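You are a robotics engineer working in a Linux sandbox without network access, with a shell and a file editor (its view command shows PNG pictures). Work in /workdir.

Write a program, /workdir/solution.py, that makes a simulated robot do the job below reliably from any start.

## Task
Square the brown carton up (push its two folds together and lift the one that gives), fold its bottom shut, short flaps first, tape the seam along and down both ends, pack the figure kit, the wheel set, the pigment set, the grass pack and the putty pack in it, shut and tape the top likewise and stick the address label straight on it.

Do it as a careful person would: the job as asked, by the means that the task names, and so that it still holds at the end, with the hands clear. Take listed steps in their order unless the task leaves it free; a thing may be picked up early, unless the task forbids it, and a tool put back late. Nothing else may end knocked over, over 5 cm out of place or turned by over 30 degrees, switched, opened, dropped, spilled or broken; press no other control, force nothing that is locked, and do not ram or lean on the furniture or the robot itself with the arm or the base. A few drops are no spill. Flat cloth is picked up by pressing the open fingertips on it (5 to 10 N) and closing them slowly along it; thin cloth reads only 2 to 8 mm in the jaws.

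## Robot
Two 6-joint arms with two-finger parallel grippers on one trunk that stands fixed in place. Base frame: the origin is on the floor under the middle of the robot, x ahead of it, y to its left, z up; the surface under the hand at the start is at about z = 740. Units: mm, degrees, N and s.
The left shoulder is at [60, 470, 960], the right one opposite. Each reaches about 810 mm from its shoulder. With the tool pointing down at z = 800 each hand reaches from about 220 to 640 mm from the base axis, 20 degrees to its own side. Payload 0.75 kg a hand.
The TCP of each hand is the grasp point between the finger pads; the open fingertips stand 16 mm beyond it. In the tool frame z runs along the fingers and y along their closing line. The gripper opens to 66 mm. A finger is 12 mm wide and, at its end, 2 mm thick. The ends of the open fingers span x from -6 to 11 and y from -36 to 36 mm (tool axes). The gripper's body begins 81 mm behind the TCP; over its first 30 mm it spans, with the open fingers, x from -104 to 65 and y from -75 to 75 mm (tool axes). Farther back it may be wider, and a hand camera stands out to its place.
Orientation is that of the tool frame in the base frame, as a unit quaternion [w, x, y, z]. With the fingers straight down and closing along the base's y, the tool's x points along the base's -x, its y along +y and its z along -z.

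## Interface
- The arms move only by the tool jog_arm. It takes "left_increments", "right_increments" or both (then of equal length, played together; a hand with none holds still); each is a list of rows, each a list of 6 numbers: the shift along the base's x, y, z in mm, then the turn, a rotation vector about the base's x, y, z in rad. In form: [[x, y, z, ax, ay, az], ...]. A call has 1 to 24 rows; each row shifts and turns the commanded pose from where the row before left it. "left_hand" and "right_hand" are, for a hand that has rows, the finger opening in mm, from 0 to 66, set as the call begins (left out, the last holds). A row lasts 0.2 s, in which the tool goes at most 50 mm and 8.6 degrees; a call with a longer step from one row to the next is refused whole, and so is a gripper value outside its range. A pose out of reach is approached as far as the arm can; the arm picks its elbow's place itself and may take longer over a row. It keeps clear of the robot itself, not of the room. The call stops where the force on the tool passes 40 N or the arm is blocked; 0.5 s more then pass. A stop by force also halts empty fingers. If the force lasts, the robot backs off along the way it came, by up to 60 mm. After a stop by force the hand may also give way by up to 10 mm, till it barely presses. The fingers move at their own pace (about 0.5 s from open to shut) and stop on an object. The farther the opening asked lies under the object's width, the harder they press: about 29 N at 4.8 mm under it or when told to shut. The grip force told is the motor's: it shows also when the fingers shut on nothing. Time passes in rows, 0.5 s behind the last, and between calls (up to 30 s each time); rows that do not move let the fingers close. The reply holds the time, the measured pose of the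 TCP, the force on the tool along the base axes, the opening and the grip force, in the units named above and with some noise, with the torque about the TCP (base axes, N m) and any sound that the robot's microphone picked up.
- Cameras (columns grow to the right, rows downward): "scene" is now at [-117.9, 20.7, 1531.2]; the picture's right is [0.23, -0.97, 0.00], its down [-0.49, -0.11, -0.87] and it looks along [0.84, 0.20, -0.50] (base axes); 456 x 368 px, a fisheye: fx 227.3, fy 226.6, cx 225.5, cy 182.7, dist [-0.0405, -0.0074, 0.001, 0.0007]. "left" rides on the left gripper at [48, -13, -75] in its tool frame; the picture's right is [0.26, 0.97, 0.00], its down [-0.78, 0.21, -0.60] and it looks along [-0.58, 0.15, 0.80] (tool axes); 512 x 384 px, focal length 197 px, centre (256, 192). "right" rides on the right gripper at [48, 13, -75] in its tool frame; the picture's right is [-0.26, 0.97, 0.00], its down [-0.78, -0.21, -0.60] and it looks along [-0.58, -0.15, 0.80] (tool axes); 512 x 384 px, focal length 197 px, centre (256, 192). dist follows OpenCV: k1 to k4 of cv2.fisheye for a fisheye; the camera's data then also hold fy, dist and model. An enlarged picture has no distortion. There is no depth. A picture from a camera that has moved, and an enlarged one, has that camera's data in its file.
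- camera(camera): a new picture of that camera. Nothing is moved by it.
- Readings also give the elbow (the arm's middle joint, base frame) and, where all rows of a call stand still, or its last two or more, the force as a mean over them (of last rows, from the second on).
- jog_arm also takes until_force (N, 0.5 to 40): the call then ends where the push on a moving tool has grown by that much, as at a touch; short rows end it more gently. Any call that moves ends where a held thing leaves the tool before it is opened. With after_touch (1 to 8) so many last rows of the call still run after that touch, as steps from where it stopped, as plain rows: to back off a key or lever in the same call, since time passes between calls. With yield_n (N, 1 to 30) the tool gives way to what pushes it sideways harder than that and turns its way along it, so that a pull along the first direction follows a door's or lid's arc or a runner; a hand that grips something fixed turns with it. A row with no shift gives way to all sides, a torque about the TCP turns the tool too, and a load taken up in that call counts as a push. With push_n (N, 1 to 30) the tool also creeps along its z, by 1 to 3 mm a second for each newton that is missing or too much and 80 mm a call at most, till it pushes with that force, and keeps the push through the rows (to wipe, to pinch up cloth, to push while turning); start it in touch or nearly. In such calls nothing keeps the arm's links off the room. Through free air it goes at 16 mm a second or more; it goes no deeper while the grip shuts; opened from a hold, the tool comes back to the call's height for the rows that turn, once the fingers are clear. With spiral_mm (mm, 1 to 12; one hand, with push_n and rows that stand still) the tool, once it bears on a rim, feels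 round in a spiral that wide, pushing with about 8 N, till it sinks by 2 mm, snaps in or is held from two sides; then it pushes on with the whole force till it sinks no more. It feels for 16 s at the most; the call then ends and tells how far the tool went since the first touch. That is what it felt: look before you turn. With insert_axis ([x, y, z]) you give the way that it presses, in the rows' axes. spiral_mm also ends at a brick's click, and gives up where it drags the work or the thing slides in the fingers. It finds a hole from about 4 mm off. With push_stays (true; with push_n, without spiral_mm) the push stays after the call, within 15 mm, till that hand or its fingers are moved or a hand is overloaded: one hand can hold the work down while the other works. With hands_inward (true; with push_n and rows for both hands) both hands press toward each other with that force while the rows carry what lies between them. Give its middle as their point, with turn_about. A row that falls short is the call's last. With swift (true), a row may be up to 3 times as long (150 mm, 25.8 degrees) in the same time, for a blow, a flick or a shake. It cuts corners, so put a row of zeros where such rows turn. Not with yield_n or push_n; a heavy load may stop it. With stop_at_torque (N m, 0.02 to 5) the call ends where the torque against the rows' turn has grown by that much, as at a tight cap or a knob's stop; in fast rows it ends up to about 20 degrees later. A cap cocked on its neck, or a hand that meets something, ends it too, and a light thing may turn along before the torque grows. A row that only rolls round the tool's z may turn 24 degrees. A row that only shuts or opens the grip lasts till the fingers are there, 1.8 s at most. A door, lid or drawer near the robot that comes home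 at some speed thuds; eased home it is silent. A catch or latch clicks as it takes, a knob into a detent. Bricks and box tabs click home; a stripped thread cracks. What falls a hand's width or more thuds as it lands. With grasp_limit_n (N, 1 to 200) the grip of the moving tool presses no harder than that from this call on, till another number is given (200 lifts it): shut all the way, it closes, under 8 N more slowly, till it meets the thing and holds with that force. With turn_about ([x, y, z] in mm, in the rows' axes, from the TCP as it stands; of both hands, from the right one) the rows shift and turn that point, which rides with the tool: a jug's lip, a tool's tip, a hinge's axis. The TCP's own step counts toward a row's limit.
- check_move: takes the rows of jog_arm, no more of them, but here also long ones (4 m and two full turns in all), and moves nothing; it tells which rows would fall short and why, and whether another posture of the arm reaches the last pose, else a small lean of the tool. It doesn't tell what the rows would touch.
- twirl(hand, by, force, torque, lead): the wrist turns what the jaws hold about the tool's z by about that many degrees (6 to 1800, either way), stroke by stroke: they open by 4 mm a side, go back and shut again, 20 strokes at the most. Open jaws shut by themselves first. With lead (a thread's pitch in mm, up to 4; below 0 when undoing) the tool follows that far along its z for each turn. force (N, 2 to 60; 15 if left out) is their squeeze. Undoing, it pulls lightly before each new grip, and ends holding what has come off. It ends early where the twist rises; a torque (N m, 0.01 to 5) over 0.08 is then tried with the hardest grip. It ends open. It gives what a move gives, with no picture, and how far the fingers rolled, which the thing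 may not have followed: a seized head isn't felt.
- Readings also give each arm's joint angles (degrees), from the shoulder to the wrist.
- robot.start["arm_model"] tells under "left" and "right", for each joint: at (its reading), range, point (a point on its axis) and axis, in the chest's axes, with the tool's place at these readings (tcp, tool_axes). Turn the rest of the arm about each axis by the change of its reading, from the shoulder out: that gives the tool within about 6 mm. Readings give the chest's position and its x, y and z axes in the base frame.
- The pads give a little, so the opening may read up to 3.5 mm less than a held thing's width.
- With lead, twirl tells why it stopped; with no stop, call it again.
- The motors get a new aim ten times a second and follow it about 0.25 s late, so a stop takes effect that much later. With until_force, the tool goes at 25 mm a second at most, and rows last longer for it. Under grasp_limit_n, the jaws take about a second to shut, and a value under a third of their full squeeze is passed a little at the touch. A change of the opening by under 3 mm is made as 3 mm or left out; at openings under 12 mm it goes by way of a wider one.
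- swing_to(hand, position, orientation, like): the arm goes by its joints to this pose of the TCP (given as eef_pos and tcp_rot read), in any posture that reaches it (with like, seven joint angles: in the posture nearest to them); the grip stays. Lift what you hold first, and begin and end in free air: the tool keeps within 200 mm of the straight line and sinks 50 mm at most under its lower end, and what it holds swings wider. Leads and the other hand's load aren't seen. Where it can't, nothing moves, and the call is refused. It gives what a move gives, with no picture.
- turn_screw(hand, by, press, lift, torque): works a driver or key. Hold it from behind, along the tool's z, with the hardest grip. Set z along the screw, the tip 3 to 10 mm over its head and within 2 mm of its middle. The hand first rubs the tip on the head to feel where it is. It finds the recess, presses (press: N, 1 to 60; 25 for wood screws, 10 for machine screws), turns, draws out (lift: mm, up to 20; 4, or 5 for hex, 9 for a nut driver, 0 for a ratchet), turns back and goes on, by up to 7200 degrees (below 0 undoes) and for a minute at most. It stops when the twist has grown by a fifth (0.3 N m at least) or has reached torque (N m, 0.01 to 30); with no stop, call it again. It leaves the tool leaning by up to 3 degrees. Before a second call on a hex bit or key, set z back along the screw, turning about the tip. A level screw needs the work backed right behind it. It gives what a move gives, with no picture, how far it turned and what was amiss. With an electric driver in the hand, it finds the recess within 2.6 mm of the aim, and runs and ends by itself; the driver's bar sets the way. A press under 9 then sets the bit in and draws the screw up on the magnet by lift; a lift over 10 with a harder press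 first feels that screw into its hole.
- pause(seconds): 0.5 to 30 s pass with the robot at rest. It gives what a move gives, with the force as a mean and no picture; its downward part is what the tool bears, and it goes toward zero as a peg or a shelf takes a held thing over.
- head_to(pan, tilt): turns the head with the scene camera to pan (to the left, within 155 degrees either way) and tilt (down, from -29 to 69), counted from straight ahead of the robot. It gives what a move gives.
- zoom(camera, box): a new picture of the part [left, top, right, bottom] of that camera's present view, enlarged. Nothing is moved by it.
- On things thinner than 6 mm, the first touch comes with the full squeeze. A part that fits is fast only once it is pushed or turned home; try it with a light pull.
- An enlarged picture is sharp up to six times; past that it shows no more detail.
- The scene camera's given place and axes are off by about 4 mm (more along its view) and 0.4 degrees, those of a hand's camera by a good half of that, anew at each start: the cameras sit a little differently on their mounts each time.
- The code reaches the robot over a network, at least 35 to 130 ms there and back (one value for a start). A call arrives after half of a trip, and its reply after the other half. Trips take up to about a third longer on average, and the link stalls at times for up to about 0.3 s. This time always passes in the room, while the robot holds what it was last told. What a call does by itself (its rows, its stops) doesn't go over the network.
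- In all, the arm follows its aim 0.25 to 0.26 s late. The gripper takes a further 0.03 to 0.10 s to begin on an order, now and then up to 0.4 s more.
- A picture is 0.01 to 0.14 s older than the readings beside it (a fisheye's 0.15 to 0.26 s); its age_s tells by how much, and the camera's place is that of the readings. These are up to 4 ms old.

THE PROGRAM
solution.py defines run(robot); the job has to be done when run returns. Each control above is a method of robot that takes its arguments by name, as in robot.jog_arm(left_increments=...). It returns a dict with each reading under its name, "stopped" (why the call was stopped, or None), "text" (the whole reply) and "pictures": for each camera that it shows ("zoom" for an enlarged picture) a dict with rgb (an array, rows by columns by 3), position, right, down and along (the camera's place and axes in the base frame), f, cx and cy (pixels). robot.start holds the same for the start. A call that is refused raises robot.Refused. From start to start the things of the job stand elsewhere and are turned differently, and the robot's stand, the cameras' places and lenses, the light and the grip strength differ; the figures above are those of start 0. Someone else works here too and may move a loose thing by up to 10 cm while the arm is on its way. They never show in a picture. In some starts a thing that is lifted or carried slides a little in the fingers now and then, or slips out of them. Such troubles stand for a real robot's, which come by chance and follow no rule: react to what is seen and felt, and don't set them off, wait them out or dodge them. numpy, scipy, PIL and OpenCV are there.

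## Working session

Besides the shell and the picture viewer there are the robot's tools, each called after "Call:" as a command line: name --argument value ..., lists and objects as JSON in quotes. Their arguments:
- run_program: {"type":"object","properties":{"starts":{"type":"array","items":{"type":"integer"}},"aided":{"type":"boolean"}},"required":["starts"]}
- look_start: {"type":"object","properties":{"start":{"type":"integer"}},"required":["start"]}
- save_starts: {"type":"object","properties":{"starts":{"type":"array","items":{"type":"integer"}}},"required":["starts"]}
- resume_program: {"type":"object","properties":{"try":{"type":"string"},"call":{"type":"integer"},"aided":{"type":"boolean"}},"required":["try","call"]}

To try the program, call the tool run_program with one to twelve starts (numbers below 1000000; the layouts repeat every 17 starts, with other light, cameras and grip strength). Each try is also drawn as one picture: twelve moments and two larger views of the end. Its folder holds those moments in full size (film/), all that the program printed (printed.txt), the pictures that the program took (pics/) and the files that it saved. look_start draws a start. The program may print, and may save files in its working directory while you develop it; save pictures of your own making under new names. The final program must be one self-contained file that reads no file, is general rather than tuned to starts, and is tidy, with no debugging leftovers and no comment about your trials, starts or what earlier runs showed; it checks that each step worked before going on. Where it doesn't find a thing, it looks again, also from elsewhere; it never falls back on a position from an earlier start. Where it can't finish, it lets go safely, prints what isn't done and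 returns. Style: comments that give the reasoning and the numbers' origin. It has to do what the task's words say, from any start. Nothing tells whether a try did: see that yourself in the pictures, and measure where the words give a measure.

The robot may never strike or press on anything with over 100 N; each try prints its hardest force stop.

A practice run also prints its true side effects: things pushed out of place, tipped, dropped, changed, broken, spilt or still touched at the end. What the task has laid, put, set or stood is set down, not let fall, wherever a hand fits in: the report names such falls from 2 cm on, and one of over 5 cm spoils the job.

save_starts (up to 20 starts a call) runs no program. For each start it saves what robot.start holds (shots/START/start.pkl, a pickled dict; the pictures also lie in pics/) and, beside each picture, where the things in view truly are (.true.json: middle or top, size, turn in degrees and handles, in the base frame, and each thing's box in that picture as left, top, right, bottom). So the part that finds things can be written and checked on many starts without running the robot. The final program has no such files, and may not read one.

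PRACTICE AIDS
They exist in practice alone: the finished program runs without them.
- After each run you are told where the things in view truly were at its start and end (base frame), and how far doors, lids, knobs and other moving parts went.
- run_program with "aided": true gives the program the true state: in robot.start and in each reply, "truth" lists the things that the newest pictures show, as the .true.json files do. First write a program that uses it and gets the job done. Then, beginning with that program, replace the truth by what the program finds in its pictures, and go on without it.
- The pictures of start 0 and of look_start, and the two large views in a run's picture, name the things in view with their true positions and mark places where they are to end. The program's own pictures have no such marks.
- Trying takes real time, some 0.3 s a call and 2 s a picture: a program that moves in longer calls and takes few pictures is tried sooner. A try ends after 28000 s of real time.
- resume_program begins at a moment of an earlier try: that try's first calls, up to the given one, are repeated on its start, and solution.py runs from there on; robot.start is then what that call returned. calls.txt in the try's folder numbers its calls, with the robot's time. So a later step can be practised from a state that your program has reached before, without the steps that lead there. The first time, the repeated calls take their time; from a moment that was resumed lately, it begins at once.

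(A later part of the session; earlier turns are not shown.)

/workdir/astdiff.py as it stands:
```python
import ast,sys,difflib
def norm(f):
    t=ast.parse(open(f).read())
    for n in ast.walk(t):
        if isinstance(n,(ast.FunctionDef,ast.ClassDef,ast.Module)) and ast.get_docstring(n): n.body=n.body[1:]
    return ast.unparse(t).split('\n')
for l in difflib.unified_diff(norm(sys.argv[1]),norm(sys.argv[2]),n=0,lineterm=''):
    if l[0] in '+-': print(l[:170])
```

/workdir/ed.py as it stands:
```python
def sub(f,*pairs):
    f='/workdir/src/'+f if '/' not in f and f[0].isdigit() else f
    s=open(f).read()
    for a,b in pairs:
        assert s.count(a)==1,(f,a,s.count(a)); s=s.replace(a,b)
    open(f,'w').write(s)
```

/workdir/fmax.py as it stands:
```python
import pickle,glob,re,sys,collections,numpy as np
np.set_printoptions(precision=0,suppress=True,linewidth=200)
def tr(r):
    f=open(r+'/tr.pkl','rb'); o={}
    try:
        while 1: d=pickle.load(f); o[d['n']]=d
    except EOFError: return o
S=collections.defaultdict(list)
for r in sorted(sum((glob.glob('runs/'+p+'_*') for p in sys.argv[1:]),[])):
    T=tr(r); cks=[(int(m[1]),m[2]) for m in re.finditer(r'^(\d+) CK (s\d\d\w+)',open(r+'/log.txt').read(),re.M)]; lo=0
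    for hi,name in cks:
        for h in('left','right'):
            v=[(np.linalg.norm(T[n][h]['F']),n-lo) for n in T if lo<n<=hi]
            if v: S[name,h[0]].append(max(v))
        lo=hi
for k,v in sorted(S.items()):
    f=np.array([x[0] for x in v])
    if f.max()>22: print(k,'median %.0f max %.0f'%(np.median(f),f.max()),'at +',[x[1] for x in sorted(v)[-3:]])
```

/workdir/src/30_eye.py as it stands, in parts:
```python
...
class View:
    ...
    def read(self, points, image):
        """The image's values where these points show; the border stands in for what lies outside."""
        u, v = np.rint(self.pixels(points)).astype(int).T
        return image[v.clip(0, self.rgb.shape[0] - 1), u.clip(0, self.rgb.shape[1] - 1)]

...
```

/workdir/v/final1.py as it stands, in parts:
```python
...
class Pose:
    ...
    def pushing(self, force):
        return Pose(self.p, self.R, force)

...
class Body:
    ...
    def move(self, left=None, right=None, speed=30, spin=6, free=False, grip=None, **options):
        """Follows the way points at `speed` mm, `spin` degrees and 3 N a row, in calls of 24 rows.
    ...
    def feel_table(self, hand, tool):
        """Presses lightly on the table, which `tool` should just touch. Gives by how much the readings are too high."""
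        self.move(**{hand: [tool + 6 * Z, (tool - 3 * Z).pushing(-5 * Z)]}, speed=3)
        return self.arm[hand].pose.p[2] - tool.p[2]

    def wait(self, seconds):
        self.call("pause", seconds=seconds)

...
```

Call:
run_program --starts '[1004,15]' --aided true

```text
start 1004: the program ran to its end; ended at 347 s after 181 calls; force stops 0; side effects: none; picture: runs/101_start1004/film.png
truly, at the start (base frame, mm): brown carton middle [296.0, -192.0, 742.0], turned -74.0 degrees; figure kit middle [328.0, 159.0, 753.0], turned 107.0 degrees; brown carton inside top [258.0, -203.0, 819.0], turned -74.0 degrees; wheel set middle [406.0, 25.0, 755.0], turned -173.0 degrees; pigment set middle [435.0, 175.0, 757.0], turned 162.0 degrees; grass pack middle [490.0, 75.0, 752.0], turned -94.0 degrees; putty pack middle [569.0, 68.0, 754.0], turned 56.0 degrees; address label middle [582.0, -83.0, 815.0], turned -117.0 degrees; brown carton back top flap middle [418.0, -313.0, 751.0], turned to 0.0 degrees (shut 90.0, open 0.0); brown carton back wall middle [337.0, -336.0, 751.0], turned to 178.0 degrees (shut 90.0, open 0.0); brown carton left top flap middle [363.0, -136.0, 748.0], turned to 0.0 degrees (shut 90.0, open 0.0); brown carton front top flap middle [376.0, -169.0, 742.0], turned to -0.0 degrees (shut 90.0, open 0.0); brown carton left wall middle [286.0, -159.0, 748.0], turned to 2.0 degrees (shut 90.0, open 0.0); brown carton back bottom flap middle [257.0, -360.0, 751.0], turned to 0.0 degrees (shut 90.0, open 0.0); brown carton left bottom flap middle [209.0, -181.0, 748.0], turned to 0.0 degrees (shut 90.0, open 0.0); label feeder middle [605.0, -94.0, 777.0], turned -117.0 degrees
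truly, at the end (base frame, mm): brown carton middle [328.0, 21.0, 742.0], turned -91.0 degrees; figure kit middle [423.0, 556.0, 753.0], turned 180.0 degrees; brown carton inside top [289.0, 22.0, 818.0], turned -91.0 degrees; wheel set middle [540.0, 367.0, 755.0], turned -180.0 degrees; pigment set middle [542.0, 605.0, 757.0], turned 180.0 degrees; grass pack middle [541.0, 486.0, 752.0], turned 0.0 degrees; putty pack middle [422.0, 435.0, 754.0], turned 178.0 degrees; address label middle [582.0, -83.0, 815.0], turned -117.0 degrees; brown carton left bottom flap middle [250.0, 134.0, 819.0], turned to 0.0 degrees (shut 90.0, open 0.0); brown carton left wall middle [330.0, 133.0, 819.0], turned to 89.9 degrees (shut 90.0, open 0.0); brown carton left top flap middle [409.0, 132.0, 819.0], turned to 0.0 degrees (shut 90.0, open 0.0); red tape gun middle [411.0, -526.0, 769.0], turned 1.0 degrees; brown carton back bottom flap middle [245.0, 22.0, 895.0], turned to 0.0 degrees (shut 90.0, open 0.0); brown carton back wall middle [328.0, 21.0, 895.0], turned to 90.1 degrees (shut 90.0, open 0.0); brown carton right bottom flap middle [247.0, -90.0, 818.0], turned to -0.0 degrees (shut 90.0, open 0.0); brown carton right wall middle [327.0, -91.0, 819.0], turned to 89.9 degrees (shut 90.0, open 0.0)
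truly, parts that move: brown carton back top flap turns from 90 (shut) to 0 (open) degrees: 0 at the start, 0 to 0 on the way, 0 at the end; brown carton back wall turns from 90 (shut) to 0 (open) degrees: 178 at the start, 46.9 to 178 on the way, 90.1 at the end; brown carton left top flap turns from 90 (shut) to 0 (open) degrees: 0 at the start, 0 to 0 on the way, 0 at the end; brown carton front top flap turns from 90 (shut) to 0 (open) degrees: -0 at the start, -0 to -0 on the way, 0 at the end; brown carton left wall turns from 90 (shut) to 0 (open) degrees: 2 at the start, 2 to 133.1 on the way, 89.9 at the end; brown carton back bottom flap turns from 90 (shut) to 0 (open) degrees: 0 at the start, 0 to 0 on the way, 0 at the end; brown carton left bottom flap turns from 90 (shut) to 0 (open) degrees: 0 at the start, 0 to 0 on the way, 0 at the end; brown carton front bottom flap turns from 90 (shut) to 0 (open) degrees: -0 at the start, -0 to -0 on the way, 0 at the end

start 15: the program ran to its end; ended at 389 s after 213 calls; force stops 0; side effects: none; picture: runs/101_start15/film.png
truly, at the start (base frame, mm): brown carton middle [304.0, -99.0, 742.0], turned -83.0 degrees; figure kit middle [253.0, 132.0, 753.0], turned -163.0 degrees; brown carton inside top [265.0, -104.0, 818.0], turned -83.0 degrees; wheel set middle [395.0, 213.0, 755.0], turned -154.0 degrees; pigment set middle [538.0, 81.0, 757.0], turned -78.0 degrees; grass pack middle [608.0, 181.0, 752.0], turned 179.0 degrees; putty pack middle [384.0, 87.0, 754.0], turned 74.0 degrees; address label middle [576.0, -65.0, 815.0], turned -90.0 degrees; brown carton left top flap middle [380.0, -55.0, 748.0], turned to 0.0 degrees (shut 90.0, open 0.0); brown carton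 left wall middle [300.0, -64.0, 748.0], turned to 2.0 degrees (shut 90.0, open 0.0); brown carton back wall middle [322.0, -248.0, 751.0], turned to 178.0 degrees (shut 90.0, open 0.0); brown carton back top flap middle [405.0, -238.0, 751.0], turned to 0.0 degrees (shut 90.0, open 0.0); brown carton back bottom flap middle [238.0, -258.0, 751.0], turned to 0.0 degrees (shut 90.0, open 0.0); brown carton left bottom flap middle [221.0, -73.0, 748.0], turned to 0.0 degrees (shut 90.0, open 0.0); brown carton front top flap middle [388.0, -89.0, 742.0], turned to 0.0 degrees (shut 90.0, open 0.0); brown carton front bottom flap middle [221.0, -109.0, 742.0], turned to 0.0 degrees (shut 90.0, open 0.0)
truly, at the end (base frame, mm): brown carton middle [332.0, 19.0, 742.0], turned -90.0 degrees; figure kit middle [542.0, 491.0, 753.0], turned 1.0 degrees; brown carton inside top [293.0, 19.0, 818.0], turned -90.0 degrees; wheel set middle [540.0, 611.0, 755.0], turned -180.0 degrees; pigment set middle [544.0, 373.0, 757.0], turned 0.0 degrees; grass pack middle [422.0, 560.0, 752.0], turned -179.0 degrees; putty pack middle [427.0, 443.0, 754.0], turned 180.0 degrees; address label middle [576.0, -65.0, 815.0], turned -90.0 degrees; brown carton left bottom flap middle [252.0, 131.0, 819.0], turned to -0.0 degrees (shut 90.0, open 0.0); brown carton left wall middle [332.0, 131.0, 819.0], turned to 90.3 degrees (shut 90.0, open 0.0); red tape gun middle [406.0, -499.0, 769.0], turned -17.0 degrees; brown carton left top flap middle [412.0, 131.0, 819.0], turned to -0.0 degrees (shut 90.0, open 0.0); brown carton right bottom flap middle [252.0, -92.0, 819.0], turned to 0.0 degrees (shut 90.0, open 0.0); brown carton right wall middle [332.0, -92.0, 819.0], turned to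 90.3 degrees (shut 90.0, open 0.0); brown carton back wall middle [332.0, 20.0, 895.0], turned to 89.7 degrees (shut 90.0, open 0.0); brown carton back bottom flap middle [248.0, 20.0, 895.0], turned to 0.0 degrees (shut 90.0, open 0.0)
truly, parts that move: brown carton left top flap turns from 90 (shut) to 0 (open) degrees: 0 at the start, 0 to 0 on the way, -0 at the end; brown carton left wall turns from 90 (shut) to 0 (open) degrees: 2 at the start, 2 to 132.9 on the way, 90.3 at the end; brown carton back wall turns from 90 (shut) to 0 (open) degrees: 178 at the start, 47.1 to 178 on the way, 89.7 at the end; brown carton back top flap turns from 90 (shut) to 0 (open) degrees: 0 at the start, 0 to 0 on the way, 0 at the end; brown carton back bottom flap turns from 90 (shut) to 0 (open) degrees: 0 at the start, 0 to 0 on the way, 0 at the end; brown carton left bottom flap turns from 90 (shut) to 0 (open) degrees: 0 at the start, 0 to 0 on the way, -0 at the end; brown carton front top flap turns from 90 (shut) to 0 (open) degrees: 0 at the start, 0 to 0 on the way, 0 at the end; brown carton front bottom flap turns from 90 (shut) to 0 (open) degrees: 0 at the start, 0 to 0 on the way, 0 at the end
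```

```bash
cd /workdir; python3 - <<'E'
import pickle,glob,numpy as np
exec(open('fmax.py').read().split('S=coll')[0])
for r in sorted(glob.glob('runs/101_*')):
    a=tr(r)[39]['left']; print(r,a['F'],'%.1f'%(a['pose'][0][2]-a['goal'][0][2]))
E
python3 fmax.py 101; ./G 101 'felt|high|TROUBLE|DONE' | cut -c1-110; grep -h -E " felt" runs/09[2356]*/log.txt runs/100*/log.txt | awk '{printf "%.1f ", $3}'; echo; grep -E " felt" runs/096_start15/log.txt runs/100*/log.txt
```

```text
runs/101_start1004 [-10.  -3.  23.] 7.9
runs/101_start15 [-5. -1. 25.] 5.2
('s00_calibrate', 'l') median 25 max 25 at + [39, 39]
('s02_square_up', 'l') median 22 max 23 at + [22, 4]
('s02_square_up', 'r') median 34 max 37 at + [19, 19]
== 101_start1004
161 felt 2.9951741093149167
163 high -1.0174180599279907
181 ALL DONE
== 101_start15
60 TROUBLE clear_packs the wheel set has been moved ['clear_packs:1016', 'set_aside:998', 'pick_pack:965', 'co
193 felt 1.7613082789405325
195 high 0.11458431358880716
213 ALL DONE
0.3 -0.2 2.0 1.2 0.9 -0.6 -0.8 0.2 -0.8 1.5 0.7 -0.1 2.9 0.9 -0.3 -0.9 2.6 
runs/096_start15/log.txt:182    felt 0.9234256453009948
runs/100_start1004/log.txt:175    felt 2.574244811006565
```

```bash
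cd /workdir; python3 - <<'E'
exec(open('ed.py').read())
sub('20_arm.py',('''        """Presses lightly on the table, which `tool` should just touch. Gives by how much the readings are too high."""
        self.move(**{hand: [tool + 6 * Z, (tool - 3 * Z).pushing(-5 * Z)]}, speed=3)
''','''        """Presses lightly on the table, which `tool` should just touch. Gives by how much the readings are too high.

        Should the table lie lower, the push of 5 N takes the soft arm 2 to 4 mm farther.
        """
        self.move(**{hand: [tool + 6 * Z, (tool - Z).pushing(-5 * Z)]}, speed=3)
'''))
E
python3 final.py; python3 astdiff.py v/final1.py solution.py; cp solution.py v/final2.py
```

```text
unused arg calibrate _body
1893 lines; over 120: 0 max 120
--- 
+++ 
-        self.move(**{hand: [tool + 6 * Z, (tool - 3 * Z).pushing(-5 * Z)]}, speed=3)
+        self.move(**{hand: [tool + 6 * Z, (tool - Z).pushing(-5 * Z)]}, speed=3)
-        tool = place(bare.mean(0), DOWN)
+        tool = place(bare[-1], DOWN)
```

Call:
run_program --starts '[1008,1009,1010,1011,1012]'

```text
start 1008: the program ran to its end; ended at 1804 s after 859 calls; force stops 0; side effects: none; picture: runs/102_start1008/film.png
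truly, at the start (base frame, mm): brown carton middle [423.0, -162.0, 742.0], turned -96.0 degrees; figure kit middle [243.0, 82.0, 753.0], turned -88.0 degrees; brown carton inside top [384.0, -158.0, 818.0], turned -96.0 degrees; wheel set middle [349.0, 39.0, 755.0], turned 19.0 degrees; pigment set middle [449.0, 112.0, 757.0], turned -2.0 degrees; grass pack middle [279.0, 173.0, 752.0], turned 157.0 degrees; putty pack middle [630.0, 172.0, 754.0], turned 123.0 degrees; address label middle [595.0, 38.0, 815.0], turned -86.0 degrees; brown carton left bottom flap middle [347.0, -119.0, 748.0], turned to 0.0 degrees (shut 90.0, open 0.0); brown carton left wall middle [427.0, -127.0, 748.0], turned to 2.0 degrees (shut 90.0, open 0.0); brown carton front bottom flap middle [340.0, -153.0, 742.0], turned to 0.0 degrees (shut 90.0, open 0.0); brown carton left top flap middle [506.0, -135.0, 748.0], turned to 0.0 degrees (shut 90.0, open 0.0); brown carton front top flap middle [506.0, -170.0, 742.0], turned to 0.0 degrees (shut 90.0, open 0.0); brown carton back wall middle [408.0, -311.0, 751.0], turned to 178.0 degrees (shut 90.0, open 0.0); brown carton back bottom flap middle [325.0, -302.0, 751.0], turned to 0.0 degrees (shut 90.0, open 0.0); brown carton back top flap middle [491.0, -319.0, 751.0], turned to 0.0 degrees (shut 90.0, open 0.0)
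truly, at the end (base frame, mm): brown carton middle [429.0, 203.0, 787.0], turned -92.0 degrees; brown carton inside top [352.0, 205.0, 748.0], turned -92.0 degrees; wheel set middle [327.0, 118.0, 762.0], turned 178.0 degrees; pigment set middle [334.0, 231.0, 763.0], turned -180.0 degrees; grass pack middle [326.0, 177.0, 758.0], turned 179.0 degrees; putty pack middle [329.0, 192.0, 782.0], turned -2.0 degrees; address label middle [317.0, 205.0, 835.0], turned -1.0 degrees; brown carton left top flap middle [354.0, 279.0, 829.0], turned to 89.9 degrees (shut 90.0, open 0.0); brown carton back top flap middle [314.0, 207.0, 833.0], turned to 90.2 degrees (shut 90.0, open 0.0); brown carton left wall middle [355.0, 317.0, 787.0], turned to 90.1 degrees (shut 90.0, open 0.0); brown carton front top flap middle [391.0, 204.0, 833.0], turned to 90.2 degrees (shut 90.0, open 0.0); brown carton back wall middle [276.0, 208.0, 787.0], turned to 89.9 degrees (shut 90.0, open 0.0); brown carton right top flap middle [351.0, 132.0, 829.0], turned to 89.9 degrees (shut 90.0, open 0.0); red tape gun middle [405.0, -504.0, 769.0], turned 9.0 degrees; brown carton left bottom flap middle [354.0, 279.0, 745.0], turned to 89.7 degrees (shut 90.0, open 0.0); brown carton back bottom flap middle [314.0, 207.0, 742.0], turned to 90.0 degrees (shut 90.0, open 0.0)
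truly, parts that move: brown carton left bottom flap turns from 90 (shut) to 0 (open) degrees: 0 at the start, 0 to 137.4 on the way, 89.7 at the end; brown carton left wall turns from 90 (shut) to 0 (open) degrees: 2 at the start, 2 to 132 on the way, 90.1 at the end; brown carton front bottom flap turns from 90 (shut) to 0 (open) degrees: 0 at the start, 0 to 90.3 on the way, 90 at the end; brown carton left top flap turns from 90 (shut) to 0 (open) degrees: 0 at the start, 0 to 136.5 on the way, 89.9 at the end; brown carton front top flap turns from 90 (shut) to 0 (open) degrees: 0 at the start, -74.8 to 90.3 on the way, 90.2 at the end; brown carton back wall turns from 90 (shut) to 0 (open) degrees: 178 at the start, 48 to 178 on the way, 89.9 at the end; brown carton back bottom flap turns from 90 (shut) to 0 (open) degrees: 0 at the start, 0 to 90.3 on the way, 90 at the end; brown carton back top flap turns from 90 (shut) to 0 (open) degrees: 0 at the start, -71.9 to 90.3 on the way, 90.2 at the end
The carton is packed, taped and labelled.

start 1009: the program ran to its end; ended at 1714 s after 770 calls; force stops 0; side effects: none; picture: runs/102_start1009/film.png
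truly, at the start (base frame, mm): brown carton middle [323.0, -80.0, 742.0], turned -66.0 degrees; figure kit middle [265.0, 110.0, 753.0], turned -90.0 degrees; brown carton inside top [287.0, -96.0, 818.0], turned -66.0 degrees; wheel set middle [634.0, 166.0, 755.0], turned 7.0 degrees; pigment set middle [586.0, -171.0, 757.0], turned 34.0 degrees; grass pack middle [352.0, 132.0, 752.0], turned -102.0 degrees; putty pack middle [541.0, 185.0, 754.0], turned 39.0 degrees; address label middle [559.0, -47.0, 815.0], turned -91.0 degrees; brown carton back wall middle [385.0, -216.0, 751.0], turned to 178.0 degrees (shut 90.0, open 0.0); brown carton back top flap middle [461.0, -182.0, 751.0], turned to 0.0 degrees (shut 90.0, open 0.0); brown carton back bottom flap middle [308.0, -251.0, 751.0], turned to 0.0 degrees (shut 90.0, open 0.0); brown carton left wall middle [309.0, -48.0, 748.0], turned to 2.0 degrees (shut 90.0, open 0.0); brown carton front top flap middle [399.0, -45.0, 742.0], turned to 0.0 degrees (shut 90.0, open 0.0); brown carton front bottom flap middle [247.0, -114.0, 742.0], turned to 0.0 degrees (shut 90.0, open 0.0); brown carton left top flap middle [381.0, -15.0, 748.0], turned to 0.0 degrees (shut 90.0, open 0.0); brown carton left bottom flap middle [236.0, -81.0, 748.0], turned to 0.0 degrees (shut 90.0, open 0.0)
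truly, at the end (base frame, mm): brown carton middle [424.0, 205.0, 787.0], turned -91.0 degrees; figure kit middle [324.0, 286.0, 760.0], turned 178.0 degrees; brown carton inside top [347.0, 206.0, 748.0], turned -91.0 degrees; wheel set middle [324.0, 118.0, 762.0], turned 179.0 degrees; pigment set middle [324.0, 231.0, 763.0], turned 1.0 degrees; grass pack middle [325.0, 177.0, 758.0], turned 177.0 degrees; putty pack middle [325.0, 192.0, 782.0], turned 179.0 degrees; address label middle [315.0, 206.0, 835.0], turned -1.0 degrees; brown carton left top flap middle [348.0, 280.0, 829.0], turned to 90.0 degrees (shut 90.0, open 0.0); brown carton back top flap middle [308.0, 207.0, 833.0], turned to 90.3 degrees (shut 90.0, open 0.0); brown carton left wall middle [349.0, 318.0, 787.0], turned to 89.9 degrees (shut 90.0, open 0.0); brown carton front top flap middle [385.0, 205.0, 833.0], turned to 90.2 degrees (shut 90.0, open 0.0); brown carton back wall middle [270.0, 207.0, 787.0], turned to 90.1 degrees (shut 90.0, open 0.0); brown carton right top flap middle [345.0, 132.0, 829.0], turned to 90.0 degrees (shut 90.0, open 0.0); brown carton left bottom flap middle [348.0, 280.0, 745.0], turned to 89.7 degrees (shut 90.0, open 0.0); red tape gun middle [428.0, -480.0, 769.0], turned -2.0 degrees
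truly, parts that move: brown carton back wall turns from 90 (shut) to 0 (open) degrees: 178 at the start, 46.3 to 178 on the way, 90.1 at the end; brown carton back top flap turns from 90 (shut) to 0 (open) degrees: 0 at the start, -75.9 to 90.3 on the way, 90.3 at the end; brown carton back bottom flap turns from 90 (shut) to 0 (open) degrees: 0 at the start, 0 to 90.3 on the way, 90 at the end; brown carton left wall turns from 90 (shut) to 0 (open) degrees: 2 at the start, 2 to 133.7 on the way, 89.9 at the end; brown carton front top flap turns from 90 (shut) to 0 (open) degrees: 0 at the start, -76.7 to 90.3 on the way, 90.2 at the end; brown carton front bottom flap turns from 90 (shut) to 0 (open) degrees: 0 at the start, 0 to 90.3 on the way, 90 at the end; brown carton left top flap turns from 90 (shut) to 0 (open) degrees: 0 at the start, 0 to 136.5 on the way, 90 at the end; brown carton left bottom flap turns from 90 (shut) to 0 (open) degrees: 0 at the start, 0 to 137.5 on the way, 89.7 at the end
The carton is packed, taped and labelled.

start 1010: the program ran to its end; ended at 1747 s after 775 calls; force stops 0; side effects: none; picture: runs/102_start1010/film.png
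truly, at the start (base frame, mm): brown carton middle [379.0, -136.0, 742.0], turned -80.0 degrees; figure kit middle [262.0, 137.0, 753.0], turned -68.0 degrees; brown carton inside top [340.0, -143.0, 818.0], turned -80.0 degrees; wheel set middle [359.0, 90.0, 755.0], turned 102.0 degrees; pigment set middle [469.0, 47.0, 757.0], turned 175.0 degrees; grass pack middle [362.0, 203.0, 752.0], turned -21.0 degrees; putty pack middle [450.0, 240.0, 754.0], turned -107.0 degrees; address label middle [578.0, -18.0, 815.0], turned -94.0 degrees; brown carton left bottom flap middle [294.0, -115.0, 748.0], turned to 0.0 degrees (shut 90.0, open 0.0); brown carton front bottom flap middle [296.0, -150.0, 742.0], turned to 0.0 degrees (shut 90.0, open 0.0); brown carton left wall middle [373.0, -101.0, 748.0], turned to 2.0 degrees (shut 90.0, open 0.0); brown carton left top flap middle [452.0, -88.0, 748.0], turned to 0.0 degrees (shut 90.0, open 0.0); brown carton back bottom flap middle [321.0, -298.0, 751.0], turned to 0.0 degrees (shut 90.0, open 0.0); brown carton front top flap middle [461.0, -122.0, 742.0], turned to 0.0 degrees (shut 90.0, open 0.0); brown carton back wall middle [404.0, -284.0, 751.0], turned to 178.0 degrees (shut 90.0, open 0.0); brown carton back top flap middle [486.0, -270.0, 751.0], turned to 0.0 degrees (shut 90.0, open 0.0)
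truly, at the end (base frame, mm): brown carton middle [421.0, 201.0, 787.0], turned -91.0 degrees; figure kit middle [327.0, 282.0, 760.0], turned -3.0 degrees; brown carton inside top [344.0, 203.0, 748.0], turned -91.0 degrees; wheel set middle [321.0, 115.0, 762.0], turned -1.0 degrees; pigment set middle [324.0, 228.0, 763.0], turned 0.0 degrees; grass pack middle [324.0, 175.0, 758.0], turned 179.0 degrees; putty pack middle [323.0, 191.0, 782.0], turned -180.0 degrees; address label middle [311.0, 201.0, 835.0], turned -1.0 degrees; brown carton left top flap middle [346.0, 276.0, 829.0], turned to 89.9 degrees (shut 90.0, open 0.0); brown carton back top flap middle [306.0, 203.0, 833.0], turned to 90.3 degrees (shut 90.0, open 0.0); brown carton left wall middle [346.0, 315.0, 787.0], turned to 89.9 degrees (shut 90.0, open 0.0); brown carton front top flap middle [383.0, 202.0, 833.0], turned to 90.2 degrees (shut 90.0, open 0.0); brown carton back wall middle [267.0, 204.0, 787.0], turned to 90.1 degrees (shut 90.0, open 0.0); red tape gun middle [372.0, -461.0, 769.0], turned -7.0 degrees; brown carton right top flap middle [343.0, 129.0, 829.0], turned to 89.9 degrees (shut 90.0, open 0.0); brown carton left bottom flap middle [346.0, 276.0, 745.0], turned to 89.7 degrees (shut 90.0, open 0.0)
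truly, parts that move: brown carton left bottom flap turns from 90 (shut) to 0 (open) degrees: 0 at the start, 0 to 137.3 on the way, 89.7 at the end; brown carton front bottom flap turns from 90 (shut) to 0 (open) degrees: 0 at the start, 0 to 90.3 on the way, 90 at the end; brown carton left wall turns from 90 (shut) to 0 (open) degrees: 2 at the start, 2 to 132.1 on the way, 89.9 at the end; brown carton left top flap turns from 90 (shut) to 0 (open) degrees: 0 at the start, 0 to 136.5 on the way, 89.9 at the end; brown carton back bottom flap turns from 90 (shut) to 0 (open) degrees: 0 at the start, 0 to 90.3 on the way, 90 at the end; brown carton front top flap turns from 90 (shut) to 0 (open) degrees: 0 at the start, -74.5 to 90.3 on the way, 90.2 at the end; brown carton back wall turns from 90 (shut) to 0 (open) degrees: 178 at the start, 47.9 to 178 on the way, 90.1 at the end; brown carton back top flap turns from 90 (shut) to 0 (open) degrees: 0 at the start, -71.2 to 90.3 on the way, 90.3 at the end
The carton is packed, taped and labelled.

start 1011: the program ran to its end; ended at 1675 s after 753 calls; force stops 0; side effects: none; picture: runs/102_start1011/film.png
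truly, at the start (base frame, mm): brown carton middle [359.0, -152.0, 742.0], turned -78.0 degrees; figure kit middle [263.0, 89.0, 753.0], turned -102.0 degrees; brown carton inside top [320.0, -160.0, 818.0], turned -78.0 degrees; wheel set middle [348.0, 100.0, 755.0], turned -104.0 degrees; pigment set middle [450.0, 100.0, 757.0], turned 179.0 degrees; grass pack middle [556.0, 164.0, 752.0], turned 123.0 degrees; putty pack middle [514.0, 17.0, 754.0], turned 167.0 degrees; address label middle [627.0, -41.0, 815.0], turned -91.0 degrees; brown carton back wall middle [390.0, -298.0, 751.0], turned to 178.0 degrees (shut 90.0, open 0.0); brown carton back bottom flap middle [308.0, -316.0, 751.0], turned to 0.0 degrees (shut 90.0, open 0.0); brown carton front bottom flap middle [277.0, -169.0, 742.0], turned to 0.0 degrees (shut 90.0, open 0.0); brown carton left wall middle [352.0, -117.0, 748.0], turned to 2.0 degrees (shut 90.0, open 0.0); brown carton left bottom flap middle [273.0, -134.0, 748.0], turned to 0.0 degrees (shut 90.0, open 0.0); brown carton back top flap middle [472.0, -281.0, 751.0], turned to 0.0 degrees (shut 90.0, open 0.0); brown carton front top flap middle [441.0, -134.0, 742.0], turned to 0.0 degrees (shut 90.0, open 0.0); brown carton left top flap middle [430.0, -100.0, 748.0], turned to 0.0 degrees (shut 90.0, open 0.0)
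truly, at the end (base frame, mm): brown carton middle [426.0, 202.0, 787.0], turned -91.0 degrees; figure kit middle [330.0, 280.0, 760.0], turned 177.0 degrees; brown carton inside top [349.0, 204.0, 748.0], turned -91.0 degrees; wheel set middle [327.0, 116.0, 762.0], turned 179.0 degrees; pigment set middle [327.0, 229.0, 763.0], turned 3.0 degrees; grass pack middle [329.0, 175.0, 758.0], turned -1.0 degrees; putty pack middle [327.0, 191.0, 782.0], turned -2.0 degrees; address label middle [315.0, 201.0, 835.0], turned -2.0 degrees; brown carton left top flap middle [350.0, 277.0, 829.0], turned to 89.9 degrees (shut 90.0, open 0.0); brown carton back top flap middle [310.0, 204.0, 833.0], turned to 90.2 degrees (shut 90.0, open 0.0); brown carton left wall middle [351.0, 315.0, 787.0], turned to 89.9 degrees (shut 90.0, open 0.0); brown carton front top flap middle [387.0, 203.0, 833.0], turned to 90.2 degrees (shut 90.0, open 0.0); brown carton back wall middle [272.0, 205.0, 787.0], turned to 90.1 degrees (shut 90.0, open 0.0); brown carton right top flap middle [347.0, 130.0, 829.0], turned to 89.9 degrees (shut 90.0, open 0.0); brown carton left bottom flap middle [350.0, 277.0, 745.0], turned to 89.7 degrees (shut 90.0, open 0.0); red tape gun middle [408.0, -530.0, 769.0], turned -14.0 degrees
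truly, parts that move: brown carton back wall turns from 90 (shut) to 0 (open) degrees: 178 at the start, 47.4 to 178 on the way, 90.1 at the end; brown carton back bottom flap turns from 90 (shut) to 0 (open) degrees: 0 at the start, 0 to 90.3 on the way, 90 at the end; brown carton front bottom flap turns from 90 (shut) to 0 (open) degrees: 0 at the start, 0 to 90.3 on the way, 90 at the end; brown carton left wall turns from 90 (shut) to 0 (open) degrees: 2 at the start, 2 to 132.6 on the way, 89.9 at the end; brown carton left bottom flap turns from 90 (shut) to 0 (open) degrees: 0 at the start, 0 to 137.5 on the way, 89.7 at the end; brown carton back top flap turns from 90 (shut) to 0 (open) degrees: 0 at the start, -72.5 to 90.3 on the way, 90.2 at the end; brown carton front top flap turns from 90 (shut) to 0 (open) degrees: 0 at the start, -75.2 to 90.3 on the way, 90.2 at the end; brown carton left top flap turns from 90 (shut) to 0 (open) degrees: 0 at the start, 0 to 136.5 on the way, 89.9 at the end
The carton is packed, taped and labelled.

start 1012: the program ran to its end; ended at 1779 s after 812 calls; force stops 0; side effects: none; picture: runs/102_start1012/film.png
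truly, at the start (base frame, mm): brown carton middle [432.0, -88.0, 742.0], turned -70.0 degrees; figure kit middle [257.0, 59.0, 753.0], turned -86.0 degrees; brown carton inside top [395.0, -101.0, 818.0], turned -70.0 degrees; wheel set middle [385.0, 109.0, 755.0], turned 55.0 degrees; pigment set middle [473.0, 222.0, 757.0], turned -99.0 degrees; grass pack middle [288.0, 173.0, 752.0], turned 87.0 degrees; putty pack middle [596.0, 138.0, 754.0], turned 70.0 degrees; address label middle [589.0, -21.0, 815.0], turned -70.0 degrees; brown carton back bottom flap middle [405.0, -257.0, 751.0], turned to 0.0 degrees (shut 90.0, open 0.0); brown carton front bottom flap middle [354.0, -116.0, 742.0], turned to 0.0 degrees (shut 90.0, open 0.0); brown carton left bottom flap middle [345.0, -82.0, 748.0], turned to 0.0 degrees (shut 90.0, open 0.0); brown carton back wall middle [484.0, -228.0, 751.0], turned to 178.0 degrees (shut 90.0, open 0.0); brown carton left wall middle [420.0, -55.0, 748.0], turned to 2.0 degrees (shut 90.0, open 0.0); brown carton back top flap middle [563.0, -200.0, 751.0], turned to 0.0 degrees (shut 90.0, open 0.0); brown carton front top flap middle [511.0, -59.0, 742.0], turned to 0.0 degrees (shut 90.0, open 0.0); brown carton left top flap middle [495.0, -27.0, 748.0], turned to 0.0 degrees (shut 90.0, open 0.0)
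truly, at the end (base frame, mm): brown carton middle [419.0, 203.0, 787.0], turned -91.0 degrees; figure kit middle [328.0, 283.0, 760.0], turned -178.0 degrees; brown carton inside top [342.0, 204.0, 748.0], turned -91.0 degrees; wheel set middle [323.0, 116.0, 762.0], turned -1.0 degrees; pigment set middle [325.0, 231.0, 763.0], turned 180.0 degrees; grass pack middle [327.0, 175.0, 758.0], turned -1.0 degrees; putty pack middle [326.0, 193.0, 782.0], turned -1.0 degrees; address label middle [307.0, 202.0, 835.0], turned -1.0 degrees; brown carton left top flap middle [343.0, 277.0, 829.0], turned to 89.9 degrees (shut 90.0, open 0.0); brown carton back top flap middle [304.0, 204.0, 833.0], turned to 90.2 degrees (shut 90.0, open 0.0); brown carton left wall middle [344.0, 315.0, 787.0], turned to 89.9 degrees (shut 90.0, open 0.0); brown carton front top flap middle [381.0, 203.0, 833.0], turned to 90.2 degrees (shut 90.0, open 0.0); red tape gun middle [371.0, -473.0, 769.0], turned -3.0 degrees; brown carton back wall middle [265.0, 205.0, 787.0], turned to 90.1 degrees (shut 90.0, open 0.0); brown carton right top flap middle [341.0, 130.0, 829.0], turned to 89.9 degrees (shut 90.0, open 0.0); brown carton left bottom flap middle [343.0, 277.0, 745.0], turned to 89.7 degrees (shut 90.0, open 0.0)
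truly, parts that move: brown carton back bottom flap turns from 90 (shut) to 0 (open) degrees: 0 at the start, 0 to 90.3 on the way, 90 at the end; brown carton front bottom flap turns from 90 (shut) to 0 (open) degrees: 0 at the start, 0 to 90.3 on the way, 90 at the end; brown carton left bottom flap turns from 90 (shut) to 0 (open) degrees: 0 at the start, 0 to 137.5 on the way, 89.7 at the end; brown carton back wall turns from 90 (shut) to 0 (open) degrees: 178 at the start, 47.4 to 178 on the way, 90.1 at the end; brown carton left wall turns from 90 (shut) to 0 (open) degrees: 2 at the start, 2 to 132.6 on the way, 89.9 at the end; brown carton back top flap turns from 90 (shut) to 0 (open) degrees: 0 at the start, -73 to 90.3 on the way, 90.2 at the end; brown carton front top flap turns from 90 (shut) to 0 (open) degrees: 0 at the start, -73.3 to 90.3 on the way, 90.2 at the end; brown carton left top flap turns from 90 (shut) to 0 (open) degrees: 0 at the start, 0 to 136.5 on the way, 89.9 at the end
The carton is packed, taped and labelled.
```

```bash
cd /workdir; cmp solution.py v/final2.py && echo same; python3 judge.py 102; for s in 1008 1012; do awk '$1>41 {printf "%s", substr($4,1,1)}' runs/102_start$s/calls.txt | sed 's/jj*/j/g' | cut -c1-330; done
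```

```text
same
102_start1008 hold+218 hold+30 hold+18 cam+76 cam+88 hold+198 hold+14 cam+76 cam+87 end+53 The carton is packed, taped and labelled.
102_start1009 hold+193 hold+30 hold+18 cam+62 cam+85 hold+166 hold+14 cam+62 cam+86 end+53 The carton is packed, taped and labelled.
102_start1010 hold+198 hold+30 hold+18 cam+62 cam+86 hold+166 hold+14 cam+62 cam+86 end+52 The carton is packed, taped and labelled.
102_start1011 hold+173 hold+30 hold+18 cam+62 cam+86 hold+166 hold+16 cam+62 cam+86 end+53 The carton is packed, taped and labelled.
102_start1012 hold+198 hold+30 hold+18 cam+62 cam+85 hold+186 hold+16 cam+62 cam+101 end+53 The carton is packed, taped and labelled.
pzzzzjpzjpzjpzzzjpzjpzjpzzzzzzzzzzzjpzjpzjpzzzzzzzzzzzjpzjpzjpzzzzzzzzzzzjpzjpzjpzzzzzzzzzzzzjpzjpzzjpzjpzzjpzjpjpzzzjpzjpzzjpzjpjpzjpzjpjpjpjpjpzzzjpzjpzzzzjpzjpzjpzjpzjpzjpzjpzzjpcjpzjpzjpzzjpzjpzzzzzjpzjpzjpzjpzjpzjpzjpzzjpcjpzjpzjpzzjpzjpjpzzzzzzzzzzzzzzjpzjpzjpzjpzzzzzzzzzzzzzjpzjpzjpzjpzzzzzzzzzzzzzjpzjpzjpzjpzzzzzzzzzzzzz
pzzzzjpzjpzjpzzzjpzjpzjpzzzjpzjpzjpzzzjpzjpzjpzzzjpzjpzjpzzzjpzjpzjpzzzzjpzjpzzjpzjpzzjpzjpjpzzzjpzjpzzjpzjpjpzjpzjpjpjpjpjpzzzzzjpzjpzjpzjpzjpzjpzjpzzjpcjpzjpzjpzzjpzjpzzzzzjpzjpzjpzjpzjpzjpzjpzzjpcjpzjpzjpzzjpzjpjpzzzzzzjpzjpzjpzjpzzzzzjpzjpzjpzjpzzzzzjpzjpzjpzzzzzjpzjpzjpzjpzzzzzjpzjpzjpzjpzzzzzjpzjpzjpzjpzzzjpzjpjpzjpzjpjpjp
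```

```bash
cd /workdir && cmp solution.py v/final2.py && echo same && python3 judge.py 102
```

```text
same
102_start1008 hold+218 hold+30 hold+18 cam+76 cam+88 hold+198 hold+14 cam+76 cam+87 end+53 The carton is packed, taped and labelled.
102_start1009 hold+193 hold+30 hold+18 cam+62 cam+85 hold+166 hold+14 cam+62 cam+86 end+53 The carton is packed, taped and labelled.
102_start1010 hold+198 hold+30 hold+18 cam+62 cam+86 hold+166 hold+14 cam+62 cam+86 end+52 The carton is packed, taped and labelled.
102_start1011 hold+173 hold+30 hold+18 cam+62 cam+86 hold+166 hold+16 cam+62 cam+86 end+53 The carton is packed, taped and labelled.
102_start1012 hold+198 hold+30 hold+18 cam+62 cam+85 hold+186 hold+16 cam+62 cam+101 end+53 The carton is packed, taped and labelled.
```

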